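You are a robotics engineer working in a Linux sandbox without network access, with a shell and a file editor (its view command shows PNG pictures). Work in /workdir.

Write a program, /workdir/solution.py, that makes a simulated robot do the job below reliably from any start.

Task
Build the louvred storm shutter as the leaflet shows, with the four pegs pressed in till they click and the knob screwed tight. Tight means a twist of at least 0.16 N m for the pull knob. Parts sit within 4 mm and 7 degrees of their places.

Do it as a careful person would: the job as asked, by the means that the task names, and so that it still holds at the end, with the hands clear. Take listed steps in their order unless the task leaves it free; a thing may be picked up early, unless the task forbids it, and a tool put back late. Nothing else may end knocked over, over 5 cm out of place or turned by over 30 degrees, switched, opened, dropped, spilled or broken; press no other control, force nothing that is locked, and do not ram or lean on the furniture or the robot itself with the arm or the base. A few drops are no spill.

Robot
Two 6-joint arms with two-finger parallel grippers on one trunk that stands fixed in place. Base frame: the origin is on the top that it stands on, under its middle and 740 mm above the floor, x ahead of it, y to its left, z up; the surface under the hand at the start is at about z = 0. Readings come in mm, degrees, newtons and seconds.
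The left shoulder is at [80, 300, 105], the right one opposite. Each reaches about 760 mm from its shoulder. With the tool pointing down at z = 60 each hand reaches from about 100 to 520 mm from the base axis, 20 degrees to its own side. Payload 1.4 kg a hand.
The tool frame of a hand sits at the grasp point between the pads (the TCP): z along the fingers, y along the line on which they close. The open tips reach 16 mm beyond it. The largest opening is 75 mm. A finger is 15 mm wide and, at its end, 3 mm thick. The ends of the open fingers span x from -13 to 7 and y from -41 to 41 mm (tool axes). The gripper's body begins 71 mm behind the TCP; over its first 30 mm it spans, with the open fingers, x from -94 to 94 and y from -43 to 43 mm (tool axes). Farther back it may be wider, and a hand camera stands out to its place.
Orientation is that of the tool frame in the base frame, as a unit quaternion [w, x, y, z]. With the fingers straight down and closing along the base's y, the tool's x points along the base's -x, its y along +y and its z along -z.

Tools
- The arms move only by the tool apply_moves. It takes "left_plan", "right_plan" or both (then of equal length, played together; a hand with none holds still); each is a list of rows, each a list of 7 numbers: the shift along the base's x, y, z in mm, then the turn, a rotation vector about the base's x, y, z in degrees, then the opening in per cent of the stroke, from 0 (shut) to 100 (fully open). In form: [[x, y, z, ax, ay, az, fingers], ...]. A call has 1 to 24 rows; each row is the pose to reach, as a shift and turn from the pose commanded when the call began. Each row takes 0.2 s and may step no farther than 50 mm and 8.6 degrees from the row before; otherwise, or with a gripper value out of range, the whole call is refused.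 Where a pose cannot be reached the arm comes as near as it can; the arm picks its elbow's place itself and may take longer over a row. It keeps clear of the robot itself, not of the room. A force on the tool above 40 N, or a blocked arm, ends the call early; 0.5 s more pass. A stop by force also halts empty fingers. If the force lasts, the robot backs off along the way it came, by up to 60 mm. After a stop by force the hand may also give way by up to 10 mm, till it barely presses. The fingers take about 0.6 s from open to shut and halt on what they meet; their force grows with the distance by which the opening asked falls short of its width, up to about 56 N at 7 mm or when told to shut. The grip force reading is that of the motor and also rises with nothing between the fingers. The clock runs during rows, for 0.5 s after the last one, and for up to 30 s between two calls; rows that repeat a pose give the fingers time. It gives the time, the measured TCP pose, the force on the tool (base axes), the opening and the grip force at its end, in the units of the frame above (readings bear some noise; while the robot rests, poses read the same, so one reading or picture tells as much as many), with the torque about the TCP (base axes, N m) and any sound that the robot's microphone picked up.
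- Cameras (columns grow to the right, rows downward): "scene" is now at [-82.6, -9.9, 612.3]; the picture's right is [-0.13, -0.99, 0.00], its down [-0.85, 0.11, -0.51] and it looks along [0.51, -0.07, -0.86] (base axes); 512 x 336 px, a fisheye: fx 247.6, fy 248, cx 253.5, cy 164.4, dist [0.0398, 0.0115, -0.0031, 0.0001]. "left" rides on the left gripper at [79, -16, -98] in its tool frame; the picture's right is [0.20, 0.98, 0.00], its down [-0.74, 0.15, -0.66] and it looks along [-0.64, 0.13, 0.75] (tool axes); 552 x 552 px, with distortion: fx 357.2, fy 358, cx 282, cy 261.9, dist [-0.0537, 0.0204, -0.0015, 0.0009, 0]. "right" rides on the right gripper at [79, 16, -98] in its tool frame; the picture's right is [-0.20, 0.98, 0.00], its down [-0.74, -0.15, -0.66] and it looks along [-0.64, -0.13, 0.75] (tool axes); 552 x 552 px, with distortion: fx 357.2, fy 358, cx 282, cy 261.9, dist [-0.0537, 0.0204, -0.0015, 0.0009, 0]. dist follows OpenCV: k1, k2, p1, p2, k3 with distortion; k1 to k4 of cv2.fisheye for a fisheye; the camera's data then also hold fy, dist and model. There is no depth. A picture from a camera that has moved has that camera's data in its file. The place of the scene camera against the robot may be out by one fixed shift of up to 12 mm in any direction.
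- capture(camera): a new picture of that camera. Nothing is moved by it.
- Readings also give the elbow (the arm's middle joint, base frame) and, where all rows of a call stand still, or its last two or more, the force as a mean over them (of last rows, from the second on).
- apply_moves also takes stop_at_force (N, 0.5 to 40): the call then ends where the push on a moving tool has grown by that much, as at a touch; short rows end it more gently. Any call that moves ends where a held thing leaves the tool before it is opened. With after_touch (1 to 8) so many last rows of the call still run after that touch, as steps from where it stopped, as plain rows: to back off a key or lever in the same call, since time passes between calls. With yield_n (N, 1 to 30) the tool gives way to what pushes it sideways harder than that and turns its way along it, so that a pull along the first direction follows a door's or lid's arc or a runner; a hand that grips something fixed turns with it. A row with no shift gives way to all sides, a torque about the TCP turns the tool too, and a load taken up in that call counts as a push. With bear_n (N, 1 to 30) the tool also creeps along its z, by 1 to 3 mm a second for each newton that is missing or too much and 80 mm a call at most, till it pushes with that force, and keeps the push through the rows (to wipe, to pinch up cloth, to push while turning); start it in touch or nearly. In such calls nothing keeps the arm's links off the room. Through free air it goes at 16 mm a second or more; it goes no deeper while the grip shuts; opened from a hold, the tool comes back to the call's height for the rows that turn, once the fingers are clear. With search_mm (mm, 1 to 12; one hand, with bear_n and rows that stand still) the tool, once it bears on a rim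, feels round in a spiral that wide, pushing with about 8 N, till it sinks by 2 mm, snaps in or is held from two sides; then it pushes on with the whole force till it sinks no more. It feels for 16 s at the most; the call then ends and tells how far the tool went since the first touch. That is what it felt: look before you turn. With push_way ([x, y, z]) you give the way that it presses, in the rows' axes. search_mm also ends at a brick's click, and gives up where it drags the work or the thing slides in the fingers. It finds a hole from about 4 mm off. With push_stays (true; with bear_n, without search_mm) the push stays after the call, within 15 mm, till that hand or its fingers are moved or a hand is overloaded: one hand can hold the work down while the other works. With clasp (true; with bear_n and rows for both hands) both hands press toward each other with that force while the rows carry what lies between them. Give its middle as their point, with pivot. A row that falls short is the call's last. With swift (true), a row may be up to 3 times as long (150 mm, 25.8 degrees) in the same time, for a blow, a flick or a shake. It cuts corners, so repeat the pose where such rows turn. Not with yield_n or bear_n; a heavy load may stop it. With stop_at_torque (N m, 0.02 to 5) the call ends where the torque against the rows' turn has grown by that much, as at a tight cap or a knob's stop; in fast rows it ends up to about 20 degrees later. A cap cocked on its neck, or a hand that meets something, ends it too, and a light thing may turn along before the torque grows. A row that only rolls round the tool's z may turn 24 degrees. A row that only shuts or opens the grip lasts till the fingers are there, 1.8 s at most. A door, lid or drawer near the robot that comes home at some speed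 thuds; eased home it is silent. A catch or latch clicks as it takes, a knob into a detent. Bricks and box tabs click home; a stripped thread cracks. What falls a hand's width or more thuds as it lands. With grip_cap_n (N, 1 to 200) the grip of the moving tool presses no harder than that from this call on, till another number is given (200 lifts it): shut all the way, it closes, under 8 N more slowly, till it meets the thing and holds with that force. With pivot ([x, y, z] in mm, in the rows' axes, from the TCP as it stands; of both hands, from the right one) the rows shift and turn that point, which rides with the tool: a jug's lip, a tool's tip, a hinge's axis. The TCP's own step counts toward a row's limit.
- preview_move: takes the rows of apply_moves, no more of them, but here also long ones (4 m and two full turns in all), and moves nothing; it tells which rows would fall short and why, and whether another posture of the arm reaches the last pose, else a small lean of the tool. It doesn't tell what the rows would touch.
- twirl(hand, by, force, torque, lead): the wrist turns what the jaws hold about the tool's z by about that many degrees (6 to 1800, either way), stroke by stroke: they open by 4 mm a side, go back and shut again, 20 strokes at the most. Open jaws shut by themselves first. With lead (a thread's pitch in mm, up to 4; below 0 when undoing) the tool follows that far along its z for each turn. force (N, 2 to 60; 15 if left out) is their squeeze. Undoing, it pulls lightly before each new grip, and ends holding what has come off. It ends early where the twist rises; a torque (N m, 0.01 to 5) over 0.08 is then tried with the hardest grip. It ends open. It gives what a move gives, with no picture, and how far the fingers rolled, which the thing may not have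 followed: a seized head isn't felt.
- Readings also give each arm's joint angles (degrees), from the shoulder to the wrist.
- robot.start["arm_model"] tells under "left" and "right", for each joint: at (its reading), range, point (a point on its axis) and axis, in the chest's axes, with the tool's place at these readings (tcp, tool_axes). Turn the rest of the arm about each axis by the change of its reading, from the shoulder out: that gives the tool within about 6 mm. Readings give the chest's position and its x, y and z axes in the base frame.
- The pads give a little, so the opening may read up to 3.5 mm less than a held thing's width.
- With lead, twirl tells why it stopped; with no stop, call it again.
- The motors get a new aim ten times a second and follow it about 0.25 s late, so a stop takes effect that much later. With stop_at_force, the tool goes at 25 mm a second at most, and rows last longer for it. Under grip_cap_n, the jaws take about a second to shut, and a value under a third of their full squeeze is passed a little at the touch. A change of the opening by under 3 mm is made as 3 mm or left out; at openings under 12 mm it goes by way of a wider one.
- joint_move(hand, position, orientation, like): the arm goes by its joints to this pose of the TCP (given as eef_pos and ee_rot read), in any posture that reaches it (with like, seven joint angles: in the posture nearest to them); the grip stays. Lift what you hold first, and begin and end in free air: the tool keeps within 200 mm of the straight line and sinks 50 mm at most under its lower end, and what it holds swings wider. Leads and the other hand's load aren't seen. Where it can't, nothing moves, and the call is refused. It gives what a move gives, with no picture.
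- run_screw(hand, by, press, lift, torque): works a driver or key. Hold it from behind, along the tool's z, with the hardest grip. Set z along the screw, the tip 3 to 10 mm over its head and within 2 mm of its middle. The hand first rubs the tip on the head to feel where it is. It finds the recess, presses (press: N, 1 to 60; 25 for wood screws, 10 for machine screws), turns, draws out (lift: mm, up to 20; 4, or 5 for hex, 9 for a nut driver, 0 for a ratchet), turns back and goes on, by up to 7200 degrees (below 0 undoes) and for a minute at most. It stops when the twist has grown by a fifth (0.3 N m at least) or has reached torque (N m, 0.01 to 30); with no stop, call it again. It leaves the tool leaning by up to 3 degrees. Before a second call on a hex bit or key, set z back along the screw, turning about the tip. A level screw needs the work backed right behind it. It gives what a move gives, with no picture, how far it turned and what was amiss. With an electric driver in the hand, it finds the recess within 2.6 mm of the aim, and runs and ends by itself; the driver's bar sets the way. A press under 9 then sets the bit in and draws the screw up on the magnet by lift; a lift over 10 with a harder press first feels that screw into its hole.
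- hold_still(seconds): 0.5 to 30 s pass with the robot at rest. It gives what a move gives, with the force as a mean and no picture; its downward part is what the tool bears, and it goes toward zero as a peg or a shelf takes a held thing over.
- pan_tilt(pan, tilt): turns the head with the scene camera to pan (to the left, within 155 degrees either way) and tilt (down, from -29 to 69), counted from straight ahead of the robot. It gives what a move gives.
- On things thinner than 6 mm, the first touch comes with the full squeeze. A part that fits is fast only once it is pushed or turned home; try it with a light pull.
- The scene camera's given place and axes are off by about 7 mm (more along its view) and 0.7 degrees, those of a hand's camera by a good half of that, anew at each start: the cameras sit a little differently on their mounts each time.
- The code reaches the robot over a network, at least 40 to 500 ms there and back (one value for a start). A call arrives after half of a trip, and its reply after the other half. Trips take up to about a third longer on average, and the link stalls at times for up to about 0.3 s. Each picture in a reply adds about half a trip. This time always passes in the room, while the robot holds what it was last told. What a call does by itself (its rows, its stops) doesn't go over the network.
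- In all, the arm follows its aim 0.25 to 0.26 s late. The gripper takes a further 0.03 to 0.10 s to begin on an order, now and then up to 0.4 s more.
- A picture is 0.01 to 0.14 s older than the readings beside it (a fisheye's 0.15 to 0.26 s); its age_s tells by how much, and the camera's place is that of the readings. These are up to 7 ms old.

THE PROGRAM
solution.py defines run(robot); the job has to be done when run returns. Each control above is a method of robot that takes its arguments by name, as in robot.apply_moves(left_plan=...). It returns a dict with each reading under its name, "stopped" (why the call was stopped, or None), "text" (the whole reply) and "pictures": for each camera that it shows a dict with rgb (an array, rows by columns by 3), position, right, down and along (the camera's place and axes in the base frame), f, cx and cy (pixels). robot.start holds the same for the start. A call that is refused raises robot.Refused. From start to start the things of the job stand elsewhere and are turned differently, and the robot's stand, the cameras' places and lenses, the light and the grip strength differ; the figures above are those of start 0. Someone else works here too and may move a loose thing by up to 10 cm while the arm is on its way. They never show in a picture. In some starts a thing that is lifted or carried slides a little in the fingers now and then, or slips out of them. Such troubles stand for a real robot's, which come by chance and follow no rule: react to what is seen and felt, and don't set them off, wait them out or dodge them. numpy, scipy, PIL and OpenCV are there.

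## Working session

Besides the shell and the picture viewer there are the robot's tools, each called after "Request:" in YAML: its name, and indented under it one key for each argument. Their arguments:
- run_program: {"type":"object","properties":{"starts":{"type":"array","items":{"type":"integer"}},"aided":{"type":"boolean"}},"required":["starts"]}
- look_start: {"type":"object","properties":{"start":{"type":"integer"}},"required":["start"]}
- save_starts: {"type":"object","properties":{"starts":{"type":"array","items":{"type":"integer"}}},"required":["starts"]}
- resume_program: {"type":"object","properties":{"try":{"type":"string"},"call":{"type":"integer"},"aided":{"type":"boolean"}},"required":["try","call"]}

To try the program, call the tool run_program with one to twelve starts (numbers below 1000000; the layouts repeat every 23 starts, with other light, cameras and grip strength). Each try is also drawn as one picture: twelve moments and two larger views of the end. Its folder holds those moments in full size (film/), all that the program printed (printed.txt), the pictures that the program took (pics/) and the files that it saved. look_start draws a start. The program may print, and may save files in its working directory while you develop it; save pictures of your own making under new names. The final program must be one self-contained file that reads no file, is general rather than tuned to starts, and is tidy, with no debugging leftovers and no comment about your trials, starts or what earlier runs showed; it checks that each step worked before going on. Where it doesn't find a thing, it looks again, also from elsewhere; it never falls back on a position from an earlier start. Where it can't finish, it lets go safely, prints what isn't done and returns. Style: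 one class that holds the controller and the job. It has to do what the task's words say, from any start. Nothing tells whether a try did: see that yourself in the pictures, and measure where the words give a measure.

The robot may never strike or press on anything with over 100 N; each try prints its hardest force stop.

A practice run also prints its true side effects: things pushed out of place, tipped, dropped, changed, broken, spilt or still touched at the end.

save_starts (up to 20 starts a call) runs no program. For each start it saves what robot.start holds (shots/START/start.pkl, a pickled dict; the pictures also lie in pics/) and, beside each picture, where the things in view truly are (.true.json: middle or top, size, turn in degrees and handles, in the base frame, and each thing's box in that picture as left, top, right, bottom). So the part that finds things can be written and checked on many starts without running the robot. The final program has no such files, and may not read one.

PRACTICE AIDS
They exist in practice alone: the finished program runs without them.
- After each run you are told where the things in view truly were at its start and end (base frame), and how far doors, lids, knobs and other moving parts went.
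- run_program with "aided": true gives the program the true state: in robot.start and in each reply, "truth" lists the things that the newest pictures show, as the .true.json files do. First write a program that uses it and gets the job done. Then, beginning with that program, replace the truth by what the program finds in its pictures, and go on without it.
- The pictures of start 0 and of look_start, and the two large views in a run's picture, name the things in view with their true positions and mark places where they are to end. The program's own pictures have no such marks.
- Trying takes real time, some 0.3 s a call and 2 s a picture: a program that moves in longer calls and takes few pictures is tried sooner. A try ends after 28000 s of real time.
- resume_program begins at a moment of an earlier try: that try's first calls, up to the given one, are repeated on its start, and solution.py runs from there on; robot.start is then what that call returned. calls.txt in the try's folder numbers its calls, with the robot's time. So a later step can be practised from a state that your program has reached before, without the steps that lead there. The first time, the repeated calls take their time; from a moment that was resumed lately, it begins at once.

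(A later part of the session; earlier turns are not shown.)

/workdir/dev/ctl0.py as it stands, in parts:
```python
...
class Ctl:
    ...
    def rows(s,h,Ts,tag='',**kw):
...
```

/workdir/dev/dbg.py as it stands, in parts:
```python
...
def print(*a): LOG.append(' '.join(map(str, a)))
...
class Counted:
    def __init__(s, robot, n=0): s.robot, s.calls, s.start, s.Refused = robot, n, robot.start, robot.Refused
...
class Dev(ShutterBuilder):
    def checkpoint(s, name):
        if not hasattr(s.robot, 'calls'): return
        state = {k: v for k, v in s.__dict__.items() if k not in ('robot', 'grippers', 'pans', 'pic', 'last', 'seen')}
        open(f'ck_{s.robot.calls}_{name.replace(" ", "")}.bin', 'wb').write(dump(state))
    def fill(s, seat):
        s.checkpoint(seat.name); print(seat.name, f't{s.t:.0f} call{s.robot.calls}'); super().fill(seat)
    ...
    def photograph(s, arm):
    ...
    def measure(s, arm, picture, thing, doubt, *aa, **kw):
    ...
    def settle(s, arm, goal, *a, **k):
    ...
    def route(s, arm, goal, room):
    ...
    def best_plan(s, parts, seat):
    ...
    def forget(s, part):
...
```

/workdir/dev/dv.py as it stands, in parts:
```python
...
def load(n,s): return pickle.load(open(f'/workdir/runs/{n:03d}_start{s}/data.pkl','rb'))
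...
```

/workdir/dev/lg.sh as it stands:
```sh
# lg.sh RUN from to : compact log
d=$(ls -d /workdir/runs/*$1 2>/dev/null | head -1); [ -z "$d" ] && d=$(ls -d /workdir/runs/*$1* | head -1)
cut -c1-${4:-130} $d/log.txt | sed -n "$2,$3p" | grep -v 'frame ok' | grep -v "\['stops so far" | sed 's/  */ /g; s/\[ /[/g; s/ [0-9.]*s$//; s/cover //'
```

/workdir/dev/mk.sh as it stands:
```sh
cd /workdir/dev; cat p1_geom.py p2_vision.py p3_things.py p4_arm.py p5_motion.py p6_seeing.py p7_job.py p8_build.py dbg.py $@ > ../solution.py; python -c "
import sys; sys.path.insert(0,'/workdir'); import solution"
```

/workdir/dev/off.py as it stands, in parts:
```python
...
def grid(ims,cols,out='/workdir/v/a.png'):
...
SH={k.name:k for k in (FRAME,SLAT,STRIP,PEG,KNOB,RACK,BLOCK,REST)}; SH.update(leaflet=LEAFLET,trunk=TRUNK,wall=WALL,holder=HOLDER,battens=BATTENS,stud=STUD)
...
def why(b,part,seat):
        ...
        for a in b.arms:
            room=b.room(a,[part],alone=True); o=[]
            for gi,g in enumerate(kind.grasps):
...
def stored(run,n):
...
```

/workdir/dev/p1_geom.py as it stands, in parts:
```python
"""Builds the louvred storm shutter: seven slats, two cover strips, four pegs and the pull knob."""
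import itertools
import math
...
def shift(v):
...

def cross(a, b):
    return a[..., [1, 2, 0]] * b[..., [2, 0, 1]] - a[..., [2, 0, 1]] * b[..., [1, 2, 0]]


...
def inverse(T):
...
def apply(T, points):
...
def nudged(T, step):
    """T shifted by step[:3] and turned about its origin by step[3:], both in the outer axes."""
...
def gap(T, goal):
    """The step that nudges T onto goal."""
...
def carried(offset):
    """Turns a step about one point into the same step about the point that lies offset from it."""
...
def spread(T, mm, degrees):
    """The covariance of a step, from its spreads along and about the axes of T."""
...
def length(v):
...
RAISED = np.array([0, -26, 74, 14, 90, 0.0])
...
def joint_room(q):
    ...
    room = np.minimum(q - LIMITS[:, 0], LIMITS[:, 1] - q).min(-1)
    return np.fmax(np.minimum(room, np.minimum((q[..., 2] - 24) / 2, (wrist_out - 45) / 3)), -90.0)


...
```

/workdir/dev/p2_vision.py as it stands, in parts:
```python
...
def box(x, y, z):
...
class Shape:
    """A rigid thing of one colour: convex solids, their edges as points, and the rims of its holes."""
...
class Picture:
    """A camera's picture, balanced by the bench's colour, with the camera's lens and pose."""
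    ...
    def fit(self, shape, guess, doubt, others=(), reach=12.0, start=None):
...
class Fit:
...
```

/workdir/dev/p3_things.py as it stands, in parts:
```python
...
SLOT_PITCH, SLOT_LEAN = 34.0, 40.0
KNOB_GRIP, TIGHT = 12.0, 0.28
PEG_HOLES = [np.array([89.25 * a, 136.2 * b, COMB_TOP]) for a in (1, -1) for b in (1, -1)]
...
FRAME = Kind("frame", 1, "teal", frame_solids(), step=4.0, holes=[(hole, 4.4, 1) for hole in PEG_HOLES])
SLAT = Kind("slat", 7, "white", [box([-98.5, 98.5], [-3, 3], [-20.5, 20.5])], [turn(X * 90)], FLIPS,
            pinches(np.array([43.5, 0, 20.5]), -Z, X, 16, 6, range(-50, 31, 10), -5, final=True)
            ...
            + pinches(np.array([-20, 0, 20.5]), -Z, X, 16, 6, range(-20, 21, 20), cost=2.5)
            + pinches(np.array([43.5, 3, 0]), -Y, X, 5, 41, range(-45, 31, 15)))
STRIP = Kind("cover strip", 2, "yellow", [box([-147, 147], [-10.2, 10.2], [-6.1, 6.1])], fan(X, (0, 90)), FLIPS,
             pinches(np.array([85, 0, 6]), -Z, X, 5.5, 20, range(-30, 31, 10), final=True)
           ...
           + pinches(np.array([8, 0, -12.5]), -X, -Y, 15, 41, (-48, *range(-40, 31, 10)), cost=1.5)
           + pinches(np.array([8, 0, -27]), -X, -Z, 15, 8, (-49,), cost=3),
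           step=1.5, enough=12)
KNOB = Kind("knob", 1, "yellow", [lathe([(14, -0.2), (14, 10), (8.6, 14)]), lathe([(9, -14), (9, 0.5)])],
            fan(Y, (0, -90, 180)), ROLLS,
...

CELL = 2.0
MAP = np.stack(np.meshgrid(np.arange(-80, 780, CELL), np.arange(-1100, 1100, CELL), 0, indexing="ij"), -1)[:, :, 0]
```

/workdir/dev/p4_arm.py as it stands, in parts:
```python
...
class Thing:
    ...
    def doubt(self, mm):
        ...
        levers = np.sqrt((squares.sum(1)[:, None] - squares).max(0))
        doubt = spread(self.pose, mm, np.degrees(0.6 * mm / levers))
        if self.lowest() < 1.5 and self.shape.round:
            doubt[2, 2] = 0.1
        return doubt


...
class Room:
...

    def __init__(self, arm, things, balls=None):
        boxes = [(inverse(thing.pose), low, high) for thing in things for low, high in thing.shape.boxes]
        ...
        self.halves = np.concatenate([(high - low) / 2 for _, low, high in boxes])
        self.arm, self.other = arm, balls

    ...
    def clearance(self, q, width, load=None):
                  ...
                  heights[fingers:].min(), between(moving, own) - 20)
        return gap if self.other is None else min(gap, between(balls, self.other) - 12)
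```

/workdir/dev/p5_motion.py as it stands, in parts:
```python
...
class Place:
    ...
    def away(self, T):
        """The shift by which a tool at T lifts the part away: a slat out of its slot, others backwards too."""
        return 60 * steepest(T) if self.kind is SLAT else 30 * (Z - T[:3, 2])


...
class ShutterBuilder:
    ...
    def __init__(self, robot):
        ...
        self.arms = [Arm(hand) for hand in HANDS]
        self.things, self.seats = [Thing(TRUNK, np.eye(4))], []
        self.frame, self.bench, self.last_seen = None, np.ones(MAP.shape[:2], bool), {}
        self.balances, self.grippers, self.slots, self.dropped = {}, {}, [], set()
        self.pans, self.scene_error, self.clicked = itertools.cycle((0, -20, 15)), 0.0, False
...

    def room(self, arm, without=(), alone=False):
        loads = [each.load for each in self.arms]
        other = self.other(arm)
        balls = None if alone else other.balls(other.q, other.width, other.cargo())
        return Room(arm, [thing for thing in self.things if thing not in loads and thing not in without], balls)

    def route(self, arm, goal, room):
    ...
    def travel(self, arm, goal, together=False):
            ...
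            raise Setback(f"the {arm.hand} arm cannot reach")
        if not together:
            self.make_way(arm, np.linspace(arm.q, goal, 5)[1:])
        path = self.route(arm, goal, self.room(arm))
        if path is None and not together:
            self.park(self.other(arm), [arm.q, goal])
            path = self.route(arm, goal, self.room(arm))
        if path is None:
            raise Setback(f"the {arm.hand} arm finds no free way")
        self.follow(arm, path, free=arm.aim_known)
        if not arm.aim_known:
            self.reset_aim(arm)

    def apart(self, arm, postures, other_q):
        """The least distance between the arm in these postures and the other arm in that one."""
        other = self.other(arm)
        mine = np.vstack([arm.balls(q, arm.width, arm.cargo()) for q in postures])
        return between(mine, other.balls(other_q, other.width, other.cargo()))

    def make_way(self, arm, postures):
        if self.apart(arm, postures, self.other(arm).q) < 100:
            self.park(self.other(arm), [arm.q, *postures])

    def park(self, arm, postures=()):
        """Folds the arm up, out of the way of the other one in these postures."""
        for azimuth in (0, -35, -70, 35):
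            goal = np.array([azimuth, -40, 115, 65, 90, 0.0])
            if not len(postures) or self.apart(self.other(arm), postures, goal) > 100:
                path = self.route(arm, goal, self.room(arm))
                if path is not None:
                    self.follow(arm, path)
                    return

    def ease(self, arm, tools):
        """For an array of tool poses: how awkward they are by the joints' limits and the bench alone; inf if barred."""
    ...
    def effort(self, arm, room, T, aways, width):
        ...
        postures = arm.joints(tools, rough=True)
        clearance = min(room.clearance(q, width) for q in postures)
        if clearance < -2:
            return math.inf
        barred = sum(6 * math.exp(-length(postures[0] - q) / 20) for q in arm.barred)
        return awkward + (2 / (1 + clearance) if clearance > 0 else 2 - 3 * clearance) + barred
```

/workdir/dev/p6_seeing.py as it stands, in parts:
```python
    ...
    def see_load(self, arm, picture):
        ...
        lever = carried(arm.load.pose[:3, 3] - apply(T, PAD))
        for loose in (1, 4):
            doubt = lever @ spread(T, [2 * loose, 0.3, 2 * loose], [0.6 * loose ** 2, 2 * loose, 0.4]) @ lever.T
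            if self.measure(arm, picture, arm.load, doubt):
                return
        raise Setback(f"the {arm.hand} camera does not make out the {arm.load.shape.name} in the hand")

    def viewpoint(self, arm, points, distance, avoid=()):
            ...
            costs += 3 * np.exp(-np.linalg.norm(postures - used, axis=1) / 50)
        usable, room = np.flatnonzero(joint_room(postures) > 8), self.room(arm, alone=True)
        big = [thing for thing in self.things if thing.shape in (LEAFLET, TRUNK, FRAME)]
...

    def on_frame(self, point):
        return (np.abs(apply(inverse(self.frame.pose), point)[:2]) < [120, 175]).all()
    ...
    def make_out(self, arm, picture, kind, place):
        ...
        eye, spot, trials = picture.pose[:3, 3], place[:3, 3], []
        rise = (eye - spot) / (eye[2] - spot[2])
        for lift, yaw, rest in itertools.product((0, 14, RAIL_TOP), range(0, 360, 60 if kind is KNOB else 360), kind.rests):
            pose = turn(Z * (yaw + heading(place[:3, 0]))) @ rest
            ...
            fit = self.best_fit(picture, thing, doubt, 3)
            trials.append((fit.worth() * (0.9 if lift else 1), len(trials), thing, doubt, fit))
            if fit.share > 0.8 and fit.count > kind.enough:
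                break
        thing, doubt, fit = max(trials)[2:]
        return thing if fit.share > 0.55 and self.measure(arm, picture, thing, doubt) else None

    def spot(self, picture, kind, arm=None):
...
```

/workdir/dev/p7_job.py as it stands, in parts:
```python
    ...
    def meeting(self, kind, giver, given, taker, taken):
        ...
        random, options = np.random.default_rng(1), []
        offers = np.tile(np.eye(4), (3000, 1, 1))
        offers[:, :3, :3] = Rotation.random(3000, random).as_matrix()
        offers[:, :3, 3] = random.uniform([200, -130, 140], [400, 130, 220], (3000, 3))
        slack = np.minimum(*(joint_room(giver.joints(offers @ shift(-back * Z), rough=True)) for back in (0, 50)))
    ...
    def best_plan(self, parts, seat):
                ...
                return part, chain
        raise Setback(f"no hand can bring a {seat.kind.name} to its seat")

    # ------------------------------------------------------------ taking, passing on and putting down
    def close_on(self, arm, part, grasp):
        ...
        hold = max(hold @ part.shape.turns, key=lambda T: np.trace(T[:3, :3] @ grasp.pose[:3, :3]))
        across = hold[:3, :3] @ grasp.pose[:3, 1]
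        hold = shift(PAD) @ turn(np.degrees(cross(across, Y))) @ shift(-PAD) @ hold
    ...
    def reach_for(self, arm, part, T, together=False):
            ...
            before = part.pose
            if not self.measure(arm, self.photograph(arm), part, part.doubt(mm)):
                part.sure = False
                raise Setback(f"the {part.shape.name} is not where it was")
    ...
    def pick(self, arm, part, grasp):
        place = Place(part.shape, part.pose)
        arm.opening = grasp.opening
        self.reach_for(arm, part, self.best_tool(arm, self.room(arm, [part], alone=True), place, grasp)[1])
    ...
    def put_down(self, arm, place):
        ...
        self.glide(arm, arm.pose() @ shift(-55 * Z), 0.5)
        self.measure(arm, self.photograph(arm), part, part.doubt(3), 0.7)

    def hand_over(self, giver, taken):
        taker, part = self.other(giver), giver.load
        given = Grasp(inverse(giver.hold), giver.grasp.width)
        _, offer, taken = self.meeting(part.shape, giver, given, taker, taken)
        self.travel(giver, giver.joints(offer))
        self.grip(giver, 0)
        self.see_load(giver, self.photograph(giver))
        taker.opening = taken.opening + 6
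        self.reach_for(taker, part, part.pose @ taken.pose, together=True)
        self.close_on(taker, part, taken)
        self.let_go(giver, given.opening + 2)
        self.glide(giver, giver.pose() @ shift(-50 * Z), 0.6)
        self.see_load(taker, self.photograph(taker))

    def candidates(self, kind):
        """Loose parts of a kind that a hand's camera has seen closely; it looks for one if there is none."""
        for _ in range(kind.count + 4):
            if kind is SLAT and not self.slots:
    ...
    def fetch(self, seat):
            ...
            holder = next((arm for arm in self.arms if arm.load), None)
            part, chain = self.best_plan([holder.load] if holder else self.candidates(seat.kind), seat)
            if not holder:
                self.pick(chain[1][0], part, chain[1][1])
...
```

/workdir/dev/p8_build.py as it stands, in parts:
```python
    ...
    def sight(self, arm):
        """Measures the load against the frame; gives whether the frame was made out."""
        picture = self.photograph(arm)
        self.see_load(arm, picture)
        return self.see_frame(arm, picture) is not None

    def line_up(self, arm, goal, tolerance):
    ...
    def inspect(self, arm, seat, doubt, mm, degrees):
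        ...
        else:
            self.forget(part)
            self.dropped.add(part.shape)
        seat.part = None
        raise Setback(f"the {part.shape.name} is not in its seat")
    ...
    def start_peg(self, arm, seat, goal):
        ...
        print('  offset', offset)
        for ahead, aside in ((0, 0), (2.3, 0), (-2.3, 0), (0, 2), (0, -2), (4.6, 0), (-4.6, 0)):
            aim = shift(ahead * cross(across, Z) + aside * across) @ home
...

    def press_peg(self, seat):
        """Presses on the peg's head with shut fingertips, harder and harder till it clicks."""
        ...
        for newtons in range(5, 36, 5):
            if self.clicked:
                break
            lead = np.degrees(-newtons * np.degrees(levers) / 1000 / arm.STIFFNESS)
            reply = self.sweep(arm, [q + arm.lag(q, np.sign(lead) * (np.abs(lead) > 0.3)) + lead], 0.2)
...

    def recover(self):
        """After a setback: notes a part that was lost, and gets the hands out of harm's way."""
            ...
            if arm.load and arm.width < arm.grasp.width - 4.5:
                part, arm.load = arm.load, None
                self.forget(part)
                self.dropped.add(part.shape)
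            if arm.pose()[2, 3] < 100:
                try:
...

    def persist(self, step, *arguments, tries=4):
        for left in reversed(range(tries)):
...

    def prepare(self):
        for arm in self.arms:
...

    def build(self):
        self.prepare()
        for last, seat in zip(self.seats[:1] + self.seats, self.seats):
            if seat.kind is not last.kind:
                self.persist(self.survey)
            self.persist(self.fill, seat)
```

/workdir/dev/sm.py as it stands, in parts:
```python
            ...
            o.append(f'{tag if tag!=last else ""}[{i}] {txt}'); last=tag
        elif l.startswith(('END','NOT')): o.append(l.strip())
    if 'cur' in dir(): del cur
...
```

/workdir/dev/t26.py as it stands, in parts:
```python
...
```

```bash
cd /workdir/dev; cat > t32.py <<'E'
exec(open('t31.py').read().split('def gaps')[0])
# the tool as a few balls on its own, the base as a capsule or box and the plate
Ts=np.array([l[5] for l in lim]); Ts[:,:3,3]-=[60,-300,0]
def gaps(p):
    r,h,hx,hy=p[:4]; S=np.array([[0,0,p[4],p[5]],[p[6],0,p[7],p[8]],[p[9],0,p[10],p[11]],[p[12],16,p[13],p[14]]])
    c=np.einsum('nij,kj->nki',Ts[:,:3,:3],S[:,:3])+Ts[:,None,:3,3]
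    d1=np.hypot(np.maximum(np.hypot(c[...,0],c[...,1])-r,0),np.maximum(c[...,2]-h,0))-S[:,3]
    d2=np.linalg.norm(np.maximum(np.abs(c)-[hx,hy,p[15]],0),axis=2)-S[:,3]
    return np.minimum(d1,d2).min(1)
r=differential_evolution(lambda p:np.abs(gaps(p)).mean(),[(20,70),(0,200),(30,80),(80,130),(-30,20),(5,60),(-60,10),(-90,-20),(10,80),(-90,0),(-130,-40),(10,80),(50,100),(-130,-70),(10,70),(0,40)],seed=1,maxiter=600,popsize=15,tol=1e-4)
print(r.x,r.fun); g=gaps(r.x)
last=None
for l,x in zip(lim,g):
    if l[:4]!=last: print('\n',l[:4],end=' '); last=l[:4]
    print(f'{l[4]}:{l[6]:.0f}({x:+.0f})',end=' ')
E
python t32.py
```

```text
84
[  52.91  154.35   30.    130.    -16.09   16.35  -26.86  -56.17   75.18   -6.34  -42.41   53.05   89.87 -109.28   24.93    5.24] 4.040940888412585

 (0, 15, 0, 0) -110:138(+3) -90:126(+1) -60:116(+3) -30:157(-0) 0:165(-1) 30:109(-7) 60:117(+4) 90:130(+5) 110:138(+3) 
 (0, 15, 20, 0) -110:115(+0) -90:106(-0) -60:95(+1) -30:120(+5) 0:125(+2) 30:57(-29) 60:93(-1) 90:107(+1) 110:115(+0) 
 (0, 15, -20, 0) -110:154(+1) -90:128(-16) -60:130(-3) -30:191(+1) 0:199(+1) 30:154(-0) 60:124(-8) 90:134(-10) 110:149(-4) 
 (0, 15, 0, 30) -90:130(+2) -60:122(+8) -30:99(-5) 0:157(+1) 30:143(-5) 60:99(-7) 90:116(-1) 110:131(+4) 
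 (-90, 15, 0, 0) -110:172(-2) -90:170(+2) -60:158(+3) -30:158(+1) 0:165(-1) 30:128(-6) 60:159(+3) 90:170(+2) 
 (-90, 15, 20, 0) -110:156(+0) -90:153(+0) -60:145(-1) -30:120(-12) 0:125(-9) 30:121(-12) 60:146(-0) 90:153(+0) 
 (-90, 15, -20, 0) -110:200(-2) -90:192(+1) -60:178(+4) -30:192(+2) 0:198(+0) 30:154(-0) 60:179(+4) 90:194(+2) 
 (-90, 15, 0, 30) -90:167(+6) -60:163(+8) -30:137(-3) 0:156(-0) 30:144(-11) 60:146(-17) 90:167(-13) 
 (0, 70, 0, 0) -110:134(-1) -90:124(-1) -60:117(+4) -30:129(+0) 0:136(-0) 30:87(-17) 60:116(+3) 90:125(-0) 110:134(-1) 
 (0, 70, 20, 0) -110:114(-1) -90:106(-0) -60:101(+7) -30:82(-4) 0:99(+13) 30:78(-8) 60:101(+7) 90:107(+1) 110:114(-1) 
```

```bash
cd /workdir/dev; sh lg.sh 031_start22 92 106; echo; sh lg.sh 031_start6 94 112; echo; sh lg.sh 031_start10 162 180
```

```text
 #37 l slat* ok n77 0.83/0.9 x1 d [-1.2 -0.2 1.8 -0.3 0.7 0.1]
 plan @[380. 306.]>Lh>R6>@[310. -63.] t345
 #38 l slat* ok n77 0.83/1.0 x1 d [0.5 0.2 -0.5 0.8 0.1 1. ]
 #39 r slat ok n86 0.83/0.5 x9 d [1.5 0.2 -1.9 0.5 0.8 -0.2]
 #40 r slat NO n78 0.40/0.7 x3 d [0.7 -0.1 1.6 0.5 -0.1 -0.2]
SETBACK the slat is not where it was
slat 4 t366 call161
 plan @[397. 91.]>Lh>R6>@[310. -63.] t366
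 #41 l slat* ok n78 0.83/1.0 x1 d [-1.7 -0.1 1.3 -0.7 -0.4 0.1]
 #42 r slat ok n164 0.86/0.8 x1 d [1.2 0.1 0.3 -1. 0.6 0.6]
 #43 r slat ok n139 0.89/0.4 x9 d [-0.1 0. -0. 0.5 0. -0.2]
 #44 r slat* ok n66 0.82/0.4 x9 d [-0. 0.3 0. 0.3 -0.1 0.3]
 plan @[399. -113.]>Rh>@[310. -63.] t398
 #45 r slat* ok n60 0.78/0.0 x13 d [-0.1 1.9 -1.7 -0.2 0.7 0.8]

 #37 l slat ok n202 0.94/0.9 x1 d [0.2 -0.1 0.1 -0. 0.1 -0.1]
 #38 l slat* ok n92 0.86/0.8 x1 d [-1.8 0.2 1.3 0.1 -0. -0.1]
 plan @[440. 114.]>Lh>R5>@[312. -255.] t311
 #39 l slat* ok n90 0.84/0.9 x1 d [0.1 -0.7 -0.2 -0.3 0.1 -0.6]
 #40 r slat ok n151 0.65/0.4 x15 d [3.5 -0.7 2.1 -0.8 0.6 0.3]
 #41 r slat ok n128 0.57/0.4 x11 d [0.3 -0.1 0.1 -0.9 0.2 0.5]
 #42 r slat* NO n27 0.32/0.4 x13 d [-0.5 0.5 0.2 -0.1 -0. -0.1]
 #42 r slat* NO n40 0.48/0.5 x25 d [-1. -0. 0.9 2.5 -0.2 1.3]
SETBACK the right camera does not make out the slat in the hand
slat 4 t338 call151
 plan @[396. 84.]>Rh>@[312. -255.] t338
 #43 r slat* ok n53 0.62/0.5 x13 d [2.2 -0. 0.3 0.7 0.3 0.2]
 miss 5.1 [0.22 1.46 -2.71 -0.67 -0.9 -0.6 ]
 lowered [-1.32 -1.29 -0.75 0.14 0.72 -0.4 ]
 lowered [2.5 1.34 -0.1 0.36 -0.58 0.23]
 lowered [2.14 -0.51 2.22 0.42 -0.72 -0.39]
 lowered [0.11 -0.7 0.23 0.04 0.07 0.05]
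 #44 r slat* ok n43 0.64/0.4 x13 d [-0.1 -0.1 0.1 0.1 -0. -0.1]

 #55 l slat ok n198 0.87/0.9 x1 d [2. 1. -2.7 -0.1 0.8 0.1]
 plan @[263. 695.]>L1>@[312. 125.] t396
 #56 l slat ok n199 0.95/1.0 x1 d [3.8 0.2 1.4 0.6 0.1 0.1]
 #57 l slat ok n201 0.94/0.9 x1 d [0.7 -0.1 1.5 -0. -0.3 0.1]
 #58 l slat* NO n31 0.22/0.2 x13 d [-1.4 0.1 -0.6 0. 0.6 -0.1]
 #58 l slat* ok n108 0.94/0.9 x4 d [-4.4 0.9 -16.2 2.4 14.3 -0.1]
 plan @[261. 693.]>Lh>@[312. 125.] t414
 #59 l slat* ok n106 0.93/0.9 x1 d [0. 0.3 -0.1 -0. 0.1 0.2]
 miss 3.8 [-0.19 1.9 -1.79 0.17 -0.62 -0.34]
 lowered [-0.91 -1.14 -0.43 0.3 0.26 -0.5 ]
 lowered [4.8 1.66 0.54 0.2 -0.66 0.14]
 lowered [4.08 -0.66 3.55 0.74 -1.47 -0.75]
 lowered [1.16 -0.87 1.41 0.71 -0.33 -0.26]
 #60 l slat* NO n20 0.83/0.8 x5 d [-0.3 0.4 -0.5 0. 0.4 0.3]
 #60 l slat* NO n22 0.79/0.8 x17 d [0.9 0.4 -1. -0.2 0.8 0.2]
SETBACK the left camera does not make out the slat in the hand
slat 7 t440 call225
```

```bash
cd /workdir/dev; python ds.py 031_start22 39,40,44,45 4 0.6; cp ../v/a.png ../v/b.png; python ds.py 031_start6 40-43 4 0.6; cp ../v/a.png ../v/c.png; python ds.py 031_start10 57-60 4 0.6; python -c "
import cv2,numpy as np
cv2.imwrite('/workdir/v/a.png',np.vstack([cv2.imread(f'/workdir/v/{k}.png') for k in 'bca']))"
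```

```text
(no output)
```

View /workdir/v/a.png

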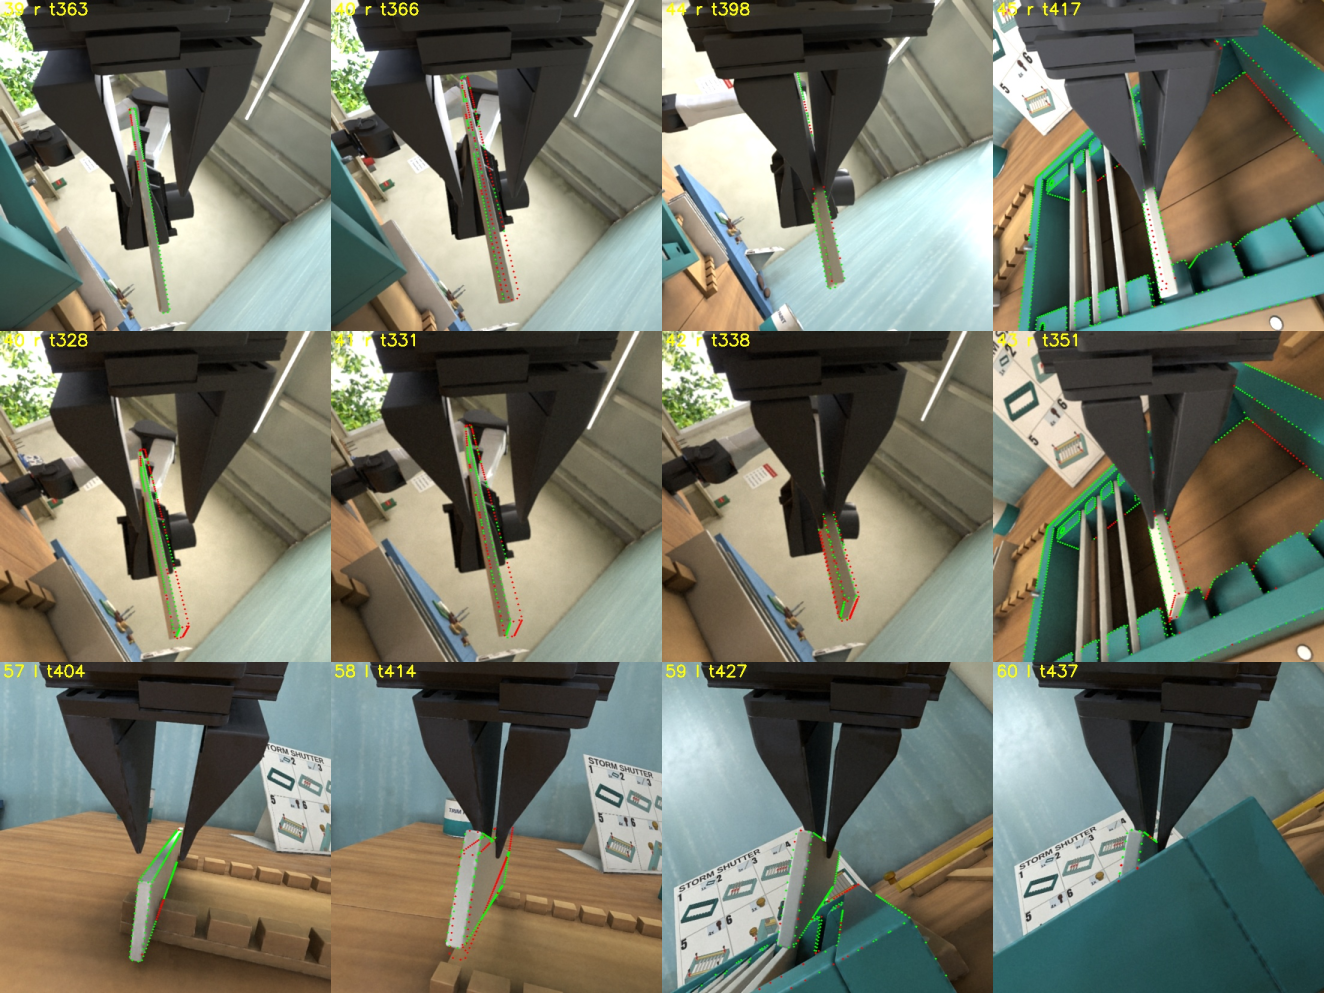

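```bash
cd /workdir/dev; cat > t30.py <<'E'
from off import *
# t30 run ns kind: wide search for the load
rng=np.random.default_rng(0); ims=[]; kind=SH[sys.argv[3]]
for n in map(int,sys.argv[2].split(',')):
    e,p=stored(sys.argv[1],n); m=e['meas'][0]; p.pose=m['cam']; T=p.pose@inverse(inverse(e['tool'])@e['pose'])
    G=[(Shape('dark',gripper_solids(e['hand'],round(e['width'])),2.),T)]; g=m['guess']; print('width',e['width'],'hold',(inverse(T)@g)[:3].round(2).tolist())
    lever=carried(g[:3,3]-apply(T,PAD)); D=lever@spread(T,[8,1.5,8],[6,8,2])@lever.T
    fs=[p.fit(kind,g,D,G,15,nudged(g,rng.multivariate_normal(np.zeros(6),D))) for _ in range(100)]
    fs.sort(key=Fit.worth,reverse=True)
    for f in fs[:3]: print(n,f.count,round(f.share,2),round(f.ends,2),gap(inverse(T@shift(PAD))@g,inverse(T@shift(PAD))@f.pose).round(1))
    c=np.clip(np.median(fs[0].marks[0],0).astype(int),100,450); k=2.2
    for f in (None,p.fit(kind,g,D*1e-4,G,2),fs[0]):
        im=cv2.resize(np.clip(p.rgb[c[1]-100:c[1]+100,c[0]-50:c[0]+50,::-1]*1.3,0,255).astype(np.uint8),None,fx=k,fy=k,interpolation=cv2.INTER_CUBIC)
        if f:
            for x,ok in zip(f.marks[0],f.marks[2]): cv2.circle(im,tuple(np.round((x-c+[50.5,100.5])*k*8).astype(int).tolist()),10,(0,255,0) if ok else (0,0,255),-1,cv2.LINE_AA,3)
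        ims.append(im[::-1,::-1])
grid(ims,6)
E
python t30.py 031_start6 42,43 slat
```

```text
width 5.0 hold [[-1.0, -0.0, -0.01, -44.38], [0.0, -1.0, -0.0, 0.0], [-0.01, -0.0, 1.0, 20.03]]
42 46 0.55 0.53 [-1.5  0.4  1.1  0.8 -0.9 -0.4]
42 45 0.54 0.53 [-1.6  0.5  1.4  0.5 -0.8 -0.5]
42 45 0.54 0.53 [-1.5  0.5  1.1  0.7 -0.9 -0.4]
width 5.0 hold [[-1.0, -0.0, -0.01, -44.38], [0.0, -1.0, -0.0, 0.0], [-0.01, -0.0, 1.0, 20.03]]
43 65 0.74 0.6 [-2.2  0.4  2.1  0.7 -1.1 -0. ]
43 63 0.75 0.62 [-2.2  0.4  2.1  0.7 -1.  -0. ]
43 63 0.75 0.62 [-2.3  0.4  2.1  0.7 -1.1 -0. ]
```

View /workdir/v/a.png

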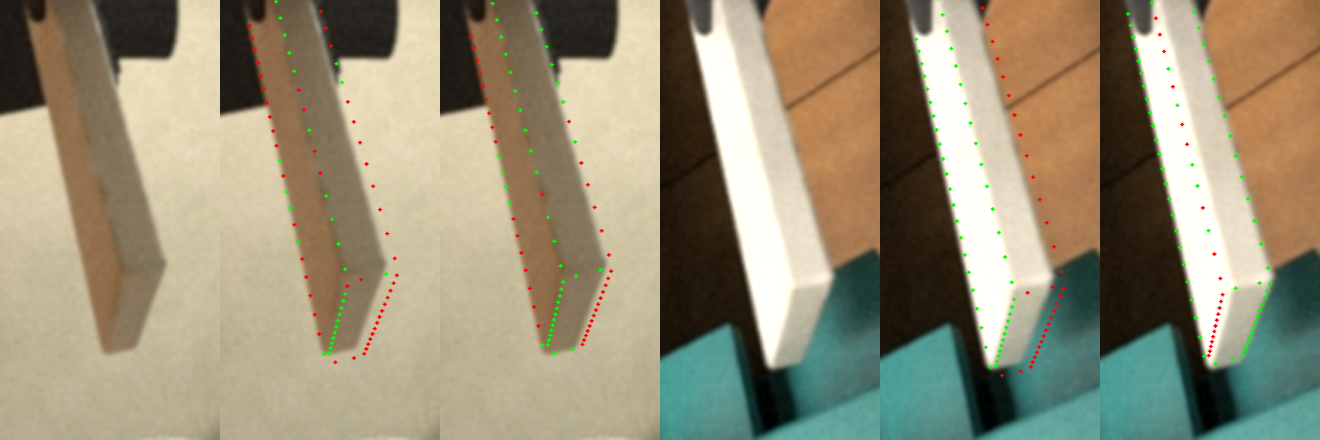

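```bash
cd /workdir/dev; cat > t33.py <<'E'
from off import *
name=sys.argv[1]; runs=sys.argv[2].split(','); variants=eval(sys.argv[3]); col=SH[name].colour
shapes=[Shape(col,[box([-a,a],[-b_,b_],[-c,c])],holes=[(np.array([x,0,c*up]),4.5,up) for x in (-136.2,136.2) for up in (1,-1)] if col=='yellow' else ()) for a,b_,c in variants]; rows=[]; held=[]
for r in runs:
    d=sorted(glob.glob(f'/workdir/runs/*{r}*'),key=len)[0]
    for e in pickle.load(open(d+'/store.pkl','rb'))[::2]:
        for m in e['meas']:
            if m['name']!=name or not m['ok'] or m['share']<.7: continue
            p=Picture(e['data'],m['cam'],e['balance']); T=p.pose@inverse(inverse(e['tool'])@e['pose']); G=[(Shape('dark',gripper_solids(e['hand'],round(e['width'])),2.),T)]
            if length(m['fit'][:3,3]-T[:3,3])>130 or e['width']>(7 if col=='white' else 22): continue
            rows.append([p.fit(s,m['fit'],m['doubt']+np.diag([.3,.3,.3,.02,.02,.02]),G,4).count for s in shapes])
R=np.array(rows); print(len(R))
for k,v in enumerate(variants): print(v,R[:,k].mean().round(1))
E
python t33.py slat 031_start0,031_start1,031_start6,031_start22,031_start10,031_start11 "[(98.5,3,20.5),(98.5,2.8,20.5),(98.5,2.6,20.5),(98.5,2.4,20.5),(98.5,2.8,20.2),(98.5,2.8,20.8),(98.1,2.8,20.5),(98.9,2.8,20.5)]"; python t33.py 'cover strip' 031_start0,031_start1,031_start6,031_start22,031_start11 "[(147,10.2,6.1),(147,10,6.1),(147,9.8,6.1),(147,10.2,5.8),(147,10,5.8),(146.5,10.2,6.1)]"
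```

```text
75
(98.5, 3, 20.5) 83.7
(98.5, 2.8, 20.5) 86.5
(98.5, 2.6, 20.5) 85.4
(98.5, 2.4, 20.5) 81.8
(98.5, 2.8, 20.2) 84.6
(98.5, 2.8, 20.8) 86.8
(98.1, 2.8, 20.5) 86.0
(98.9, 2.8, 20.5) 86.3
17
(147, 10.2, 6.1) 108.3
(147, 10, 6.1) 112.0
(147, 9.8, 6.1) 110.9
(147, 10.2, 5.8) 107.4
(147, 10, 5.8) 110.4
(146.5, 10.2, 6.1) 105.9
```

```bash
cd /workdir/dev; python - <<'E'
from sub import sub
sub('p1_geom.py','(q[..., 2] - 24) / 2','(q[..., 2] - 16) / 2')
sub('p1_geom.py','''def cross(a, b):''','''def random_turns(count, random):
    T = np.tile(np.eye(4), (count, 1, 1))
    T[:, :3, :3] = Rotation.random(count, random).as_matrix()
    return T


def cross(a, b):''')
sub('p3_things.py','[box([-98.5, 98.5], [-3, 3], [-20.5, 20.5])]','[box([-98.5, 98.5], [-2.8, 2.8], [-20.6, 20.6])]')
sub('p3_things.py','''            + pinches(np.array([43.5, 3, 0]), -Y, X, 5, 41, range(-45, 31, 15)))''','''            + pinches(np.array([43.5, 3, 0]), -Y, X, 5, 41, range(-45, 31, 15)), enough=15)''')
sub('p3_things.py','[box([-147, 147], [-10.2, 10.2], [-6.1, 6.1])]','[box([-147, 147], [-10, 10], [-6.1, 6.1])]')
sub('p3_things.py','''           + pinches(np.array([8, 0, -27]), -X, -Z, 15, 8, (-49,), cost=3),
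''','''           + pinches(np.array([8, 0, -27]), -X, -Z, 15, 8, (-49,), cost=3)
           + [grasp for s in (1, -1) for grasp in pinches(np.array([8, 3 * s, -12.5]), -X, s * Y, 13.5, 41, (-50.5,), cost=5)],
''')
sub('p3_things.py','''
CELL = 2.0''','''GUARDED = Shape("dark", [box([-135, 55], [-73, 73], [0, 700])]
                + [box([60 - x, 60 + x], [side - y, side + y], [-60, z]) for side in (-300, 300)
                   for x, y, z in ((80, 129, 60), (57, 57, 117))], 1000.0)

CELL = 2.0''')
sub('p4_arm.py','''        doubt = spread(self.pose, mm, np.degrees(0.6 * mm / levers))
        if self.lowest() < 1.5 and self.shape.round:
            doubt[2, 2] = 0.1
        return doubt
''','''        doubt = spread(self.pose, mm, np.minimum(np.degrees(0.6 * mm / levers), 12 if self.shape.round else 3))
        if self.lowest() < 1.5 and self.shape.round:
            doubt[2, 2] = 0.1
        return doubt

    def ground(self):
        """Lifts each end that seems sunk into the bench."""
        heights = apply(self.pose, self.shape.corners)[:, 2]
        ahead, behind = (min(heights[self.shape.corners[:, 0] * s > 0].min(), 0) for s in (1, -1))
        tilt = cross(self.pose[:3, 0], Z) * math.degrees((behind - ahead) / (2 * self.shape.radius))
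        self.pose = nudged(self.pose, np.append(np.zeros(3), tilt))
        self.pose[2, 3] -= min(self.lowest(), 0)
''')
sub('p4_arm.py','''    def __init__(self, arm, things, balls=None):''','''    def __init__(self, arm, things, balls=None, margin=0.0):''')
sub('p4_arm.py','self.arm, self.other = arm, balls','self.arm, self.other, self.margin = arm, balls, margin')
sub('p4_arm.py','between(balls, self.other) - 12)','between(balls, self.other) - self.margin)')
sub('p5_motion.py','''        """The shift by which a tool at T lifts the part away: a slat out of its slot, others backwards too."""
        return 60 * steepest(T) if self.kind is SLAT else 30 * (Z - T[:3, 2])
''','''        """The shift by which a tool at T lifts the part away: out of a slot or hole, or else backwards too."""
        if self.kind is SLAT:
            return 60 * steepest(T)
        return 40 * Z if self.pose[2, 3] > COMB_TOP else 30 * (Z - T[:3, 2])
''')
sub('p5_motion.py','''        self.things, self.seats = [Thing(TRUNK, np.eye(4))], []
''','''        self.things, self.seats, self.guard = [Thing(TRUNK, np.eye(4))], [], Room(None, [Thing(GUARDED, np.eye(4))])
''')
sub('p5_motion.py','''    def room(self, arm, without=(), alone=False):
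        loads = [each.load for each in self.arms]
        other = self.other(arm)
        balls = None if alone else other.balls(other.q, other.width, other.cargo())
        return Room(arm, [thing for thing in self.things if thing not in loads and thing not in without], balls)
''','''    def room(self, arm, without=(), margin=None):
        """What the arm has to mind; the other arm counts only if a margin round it is given."""
        other, without = self.other(arm), [*without, *(each.load for each in self.arms)]
        balls = None if margin is None else other.balls(other.q, other.width, other.cargo())
        return Room(arm, [thing for thing in self.things if thing not in without], balls, margin)
''')
s=open('p5_motion.py').read()
a=s.index('        if not together:\n            self.make_way'); b=s.index('    def ease(')
s=s[:a]+'''        if not together:
            self.make_way(arm, np.linspace(arm.q, goal, 5))
        for margin in (12,) if together else (45, 20):
            path = self.route(arm, goal, self.room(arm, margin=margin))
            if path is not None:
                break
            if not together:
                self.make_way(arm, np.linspace(arm.q, goal, 5), math.inf)
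        else:
            raise Setback(f"the {arm.hand} arm finds no free way")
        self.follow(arm, path, free=arm.aim_known)
        if not arm.aim_known:
            self.reset_aim(arm)

    def make_way(self, arm, postures, near=130.0):
        """Folds the other arm out of the way if it is near this one in any of these postures."""
        other, mine = self.other(arm), np.vstack([arm.balls(q, arm.width, arm.cargo()) for q in postures])

        def crowding(q):
            balls = other.balls(q, other.width, other.cargo())
            return np.exp(-(cdist(balls[:, :3], mine[:, :3]) - balls[:, 3:] - mine[:, 3]).min(1) / 30).sum()

        if between(mine, other.balls(other.q, other.width, other.cargo())) < near:
            goals = [np.array([azimuth, -40, 115, 65, 90, 0.0]) for azimuth in (0, -35, -70, 35)]
            for goal in sorted(goals, key=lambda q: crowding(q) + abs(q[0]) / 1000):
                path = self.route(other, goal, self.room(other, margin=30)) if crowding(goal) < 0.8 * crowding(other.q) else None
                if path is not None:
                    self.follow(other, path)
                    return

'''+s[b:]
open('p5_motion.py','w').write(s)
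sub('p5_motion.py','''        clearance = min(room.clearance(q, width) for q in postures)
        if clearance < -2:
            return math.inf
        barred = sum(6 * math.exp(-length(postures[0] - q) / 20) for q in arm.barred)
        return awkward + (2 / (1 + clearance) if clearance > 0 else 2 - 3 * clearance) + barred''','''        clearance = min(room.clearance(q, width) for q in postures)
        balls = np.vstack([tool_balls(arm.hand, width, tool) for tool in tools])
        guarded = (self.guard.distances(balls[:, :3]) - balls[:, 3]).min()
        if clearance < -2 or guarded < -16:
            return math.inf
        awkward += 2 / (1 + clearance) if clearance > 0 else 2 - 3 * clearance
        return awkward + max(12 - guarded, 0) / 4 + sum(6 * math.exp(-length(postures[0] - q) / 20) for q in arm.barred)''')
import re
for f in ('p6_seeing.py','p7_job.py','p8_build.py','off.py','t24.py'):
    s=open(f).read(); s=s.replace(', alone=True','').replace(',alone=True',''); open(f,'w').write(s)

# ---- seeing
sub('p6_seeing.py','''        for loose in (1, 4):
            doubt = lever @ spread(T, [2 * loose, 0.3, 2 * loose], [0.6 * loose ** 2, 2 * loose, 0.4]) @ lever.T
            if self.measure(arm, picture, arm.load, doubt):
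                return
        raise Setback(f"the {arm.hand} camera does not make out the {arm.load.shape.name} in the hand")
''','''        for loose, share in ((1, 0.72), (4, 0.75), (1, 0.55), (4, 0.6)):
            doubt = spread(T, [2 * loose, 0.3, 2 * loose], [0.6 * loose ** 2, 2 * loose, 0.4])
            if self.measure(arm, picture, arm.load, lever @ doubt @ lever.T, share):
                return True
        return False
''')
sub('p6_seeing.py','''        rise = (eye - spot) / (eye[2] - spot[2])
''','''        rise, room = (eye - spot) / (eye[2] - spot[2]), Room(None, self.things)
''')
sub('p6_seeing.py','''            trials.append((fit.worth() * (0.9 if lift else 1), len(trials), thing, doubt, fit))
            if fit.share > 0.8 and fit.count > kind.enough:
                break
        thing, doubt, fit = max(trials)[2:]
        return thing if fit.share > 0.55 and self.measure(arm, picture, thing, doubt) else None
''','''            afloat = lift > 0 and room.distances(apply(fit.pose, kind.points)).min() > 6
            worth = fit.worth() * (1 + fit.ends) * (1 - 0.08 * (lift > 0) - (0.4 if kind.round else 0.1) * afloat)
            trials.append((worth * (fit.count > 2.5 * kind.enough), len(trials), thing, doubt, fit))
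            if min(fit.share, fit.ends) > 0.88 and trials[-1][0]:
                break
        worth, _, thing, doubt, fit = max(trials)
        if not worth or fit.share < 0.55 or not self.measure(arm, picture, thing, doubt):
            return None
        thing.ground()
        return thing
''')
# ---- planning and picking
sub('p7_job.py','''        offers = np.tile(np.eye(4), (3000, 1, 1))
        offers[:, :3, :3] = Rotation.random(3000, random).as_matrix()
''','''        offers = random_turns(3000, random)
''')
sub('p7_job.py','across = hold[:3, :3] @ grasp.pose[:3, 1]','across = hold[:3, :3] @ grasp.pose[:3, 1].round()')
sub('p7_job.py','''            if not self.measure(arm, self.photograph(arm), part, part.doubt(mm)):
                part.sure''','''            if not self.measure(arm, self.photograph(arm), part, part.doubt(mm), 0.7 if together else 0.55) and not together:
                part.sure''')
sub('p7_job.py','''        place = Place(part.shape, part.pose)
        arm.opening''','''        place = Place(part.shape, part.pose)
        part.pose, arm.opening''')
sub('p7_job.py','part.pose, arm.opening = grasp.opening','part.pose, arm.opening = place.pose, grasp.opening')
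sub('p7_job.py','''        self.measure(arm, self.photograph(arm), part, part.doubt(3), 0.7)
''','''        self.measure(arm, self.photograph(arm), part, part.doubt(3), 0.7)
        part.ground()

    def set_aside(self, arm):
        """Lets go of the load just over a free spot of the bench, as near to lying as the hand can hold it."""
        part, room, poses = arm.load, self.room(arm), random_turns(6000, self.random)
        poses[:, :3, 3] = self.random.choice([place.pose[:3, 3] for place in self.free_places(part, 60)], len(poses))
        poses[:, 2, 3] = 4 - (poses[:, 2, :3] @ part.shape.corners.T).min(1)
        tools = poses @ inverse(arm.hold)
        for T in tools[np.argsort(poses[:, 2, 3] + self.ease(arm, tools))[:200]]:
            if (self.effort(arm, room, T, [60 * Z], arm.grasp.opening) < 5
                    and room.clearance(arm.joints(T), arm.width, arm.cargo()) > 2):
                self.travel(arm, arm.joints(shift(60 * Z) @ T))
                self.glide(arm, T, free=False)
                self.let_go(arm, arm.grasp.opening)
                self.lose(part)
                self.rise(arm, 60 * Z)
                return
''')
sub('p7_job.py','''            part, chain = self.best_plan([holder.load] if holder else self.candidates(seat.kind), seat)
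''','''            part, chain = self.best_plan([holder.load] if holder else self.candidates(seat.kind), seat)
''')
sub('p7_job.py','''        raise Setback(f"no hand can bring a {seat.kind.name} to its seat")
''','''        for part in parts:
            part.sure = False
        if len(self.all_of(seat.kind)) < seat.kind.count:
            self.lost.add(seat.kind)
        raise Setback(f"no hand can bring a {seat.kind.name} to its seat")
''')
sub('p6_seeing.py','''    def on_frame(self''','''    def lose(self, part):
        """Forgets a part that has to be found again before any other of its kind is used."""
        self.forget(part)
        self.lost.add(part.shape)

    def on_frame(self''')
sub('p8_build.py','''            self.forget(part)
            self.dropped.add(part.shape)
        seat.part''','''            self.lose(part)
        seat.part''')
sub('p8_build.py','''                part, arm.load = arm.load, None
                self.forget(part)
                self.dropped.add(part.shape)
''','''                self.lose(arm.load)
                arm.load = None
''')
for f in ('p5_motion.py','p7_job.py'):
    s=open(f).read(); s=s.replace('self.dropped','self.lost'); open(f,'w').write(s)
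# ---- seating
sub('p8_build.py','''        """Measures the load against the frame; gives whether the frame was made out."""
        picture = self.photograph(arm)
        self.see_load(arm, picture)
''','''        """Measures the load against the frame; gives whether the frame was made out."""
        picture = self.photograph(arm)
        if not self.see_load(arm, picture):
            raise Setback(f"the {arm.hand} camera does not make out the {arm.load.shape.name} in the hand")
''')
s=open('p8_build.py').read()
a=s.index('        for ahead, aside in ((0, 0), (2.3, 0)'); b=s.index('    def press_peg')
s=s[:a]+'''        pecks = np.array([[0, 0], [2.3, 0], [-2.3, 0], [0, 2], [0, -2], [4.6, 0], [-4.6, 0]]) @ [cross(across, Z), across]
        for peck in pecks:
            self.line_up(arm, shift(offset + peck + Z * 30) @ home, 1.2)
            if self.lower(arm, shift(offset + peck + Z * 15) @ home, Z, 0.08) < 7:
                break
            self.lower(arm, shift(offset + peck + Z * 28) @ home, Z)
        else:
            raise Setback("the peg does not find the strip's hole")
        short = self.deepest(arm, home, Z, 24, 8)
        for peck in pecks:
            self.settle(arm, shift(peck + Z * 16) @ home @ inverse(arm.hold), 0.8)
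            self.lower(arm, shift(peck + Z * short) @ home, Z, 0.08)
            self.sight(arm)
            print('  in hole', short, gap(home, peg.pose))
            if peg.pose[2, 3] - home[2, 3] < max(PEG_STARTED, short + 1.5):
                break
        else:
            raise Setback("the peg does not find the frame's hole")
        self.leave(arm, seat, 28)
        peg.pose = shift(Z * 10) @ home
        self.glide(arm, shift(Z * 15) @ arm.pose() @ shift(-30 * Z), 0.4)
        self.inspect(arm, seat, spread(home, [2, 2, 3], 3), [5, 5, PEG_STARTED + 0.5], 10)

'''+s[b:]
open('p8_build.py','w').write(s)
sub('p3_things.py','KNOB_GRIP, TIGHT = 12.0, 0.28','PEG_STARTED, KNOB_GRIP, TIGHT = 11.6, 12.0, 0.28')
sub('p8_build.py','''            if self.clicked:
                break
            lead''','''            if self.clicked or length(gap(T, arm.pose())[:2]) > 9:
                break
            lead''')
s=open('p8_build.py').read()
a=s.index('    def recover(self)'); b=s.index('    def fill(')
s=s[:a]+'''    def recover(self, afresh):
        """After a setback: notes a part that was lost, gets the hands out of harm's way and, if asked, empties them."""
        for arm in self.arms:
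            if arm.load and arm.width < arm.grasp.width - 4.5:
                self.lose(arm.load)
                arm.load = None
            with contextlib.suppress(Setback):
                if arm.pose()[2, 3] < 100:
                    self.rise(arm, 50 * steepest(arm.pose()))
            with contextlib.suppress(Setback):
                if arm.load and afresh:
                    self.set_aside(arm)

'''+s[b:]
a=s.index('    def persist('); b=s.index('    def prepare(')
s=s[:a]+'''    def persist(self, step, *arguments, tries=9):
        for count in range(1, tries + 1):
            try:
                return step(*arguments)
            except Setback as setback:
                print('SETBACK', setback)
                self.recover(afresh=count % 3 == 0)
                if count == tries:
                    raise

'''+s[b:]
a=s.index('    def build(')
s=s[:a]+'''    def build(self):
        try:
            self.prepare()
            for last, seat in zip(self.seats[:1] + self.seats, self.seats):
                if seat.kind is not last.kind:
                    self.persist(self.survey)
                if not seat.done:
                    self.persist(self.fill, seat)
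            print("The shutter is built.")
        except Setback as setback:
            print(f"Not done, as {setback}:", ", ".join(seat.name for seat in self.seats if not seat.done) or "all steps")
        for arm in self.arms:
            with contextlib.suppress(Setback):
                self.persist(self.travel, arm, RAISED, tries=3)
'''
open('p8_build.py','w').write(s)
sub('p1_geom.py','import itertools','import contextlib\nimport itertools')
E
cat x11.py x12.py; sed -i "s/l.startswith(('END','NOT'))/l.startswith(('END','Not done','The shutter','Traceback','Error'))/" sm.py; sed -i "s/'robot', 'grippers', 'pans'/'robot', 'guard', 'grippers', 'pans'/" dbg.py; sh mk.sh; python t26.py 031_start1 peg2 | tail -6; python t26.py 031_start0 peg3 2 | grep -A4 'part \[ *2[0-9]\.'
```

```text
class Dev(Dev):
    def build(s):
        if not CK: s.prepare()
        for seat in s.seats[7:]:
            if seat.name == 'peg 1' and not s.all_of(REST): s.survey()
            if not seat.done: s.persist(s.fill, seat, tries=2)
def _b(s):
    if not s.seats: s.prepare()
    for seat in s.seats[:7]:
        if not seat.done: s.persist(s.fill, seat)
Dev.build = _b
part [ 666.37 -626.27    7.77] x [-0.02 -0.03  1.  ] z [-0.6  -0.8  -0.04] sure True r [1107, 689]
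  near []
   pick left 
   pick right 
   seat left 
   seat right 0:0.4/1.0 1:0.4/0.6 2:0.9/1.5 3:0.9/1.5 4:0.9/1.5
part [  21.94 -161.38    7.99] x [0.12 0.03 0.99] z [-0.22  0.97  0.  ] sure True r [463, 144]
  near [('?', [0.0, 0.0, 0.0], 0), ('cover strip', [222.0, -68.0, 48.0], -89)]
   pick left 2:0.3/inf 3:0.3/inf 4:0.3/inf 13:0.4/inf 14:0.5/inf 15:0.6/inf 16:1.5/inf 20:0.8/inf 21:0.8/inf 22:0.8/inf 23:0.8/inf 24:0.8/inf 25:0.8/inf 26:0.8/inf 27:0.8/inf 28:0.8/inf 29:0.9/inf 30:0.9/inf 31:0.9/inf 32:1.0/inf 33:0.9/inf 34:0.9/inf 35:1.0/inf 36:0.9/inf 37:0.9/inf 39:0.8/inf 40:0.8/inf
   pick right 0:0.9/inf 1:1.1/inf 6:1.9/inf 7:1.0/inf 8:0.7/inf 9:0.5/inf 10:0.4/inf 11:0.5/inf 12:0.6/inf 20:0.6/inf 21:0.7/inf 22:0.6/inf 23:0.6/inf 24:0.6/inf 25:0.6/inf 26:0.6/inf 27:0.6/inf 28:0.6/inf 29:0.6/inf 30:0.6/inf 31:0.6/inf 32:0.6/inf 33:0.6/inf 34:0.6/inf 35:0.6/inf 36:0.6/inf 37:0.6/inf 39:0.6/inf 40:0.6/inf
   seat left 0:0.7/4.5 1:0.6/4.7 2:0.7/inf 3:0.7/inf 4:0.7/inf
```

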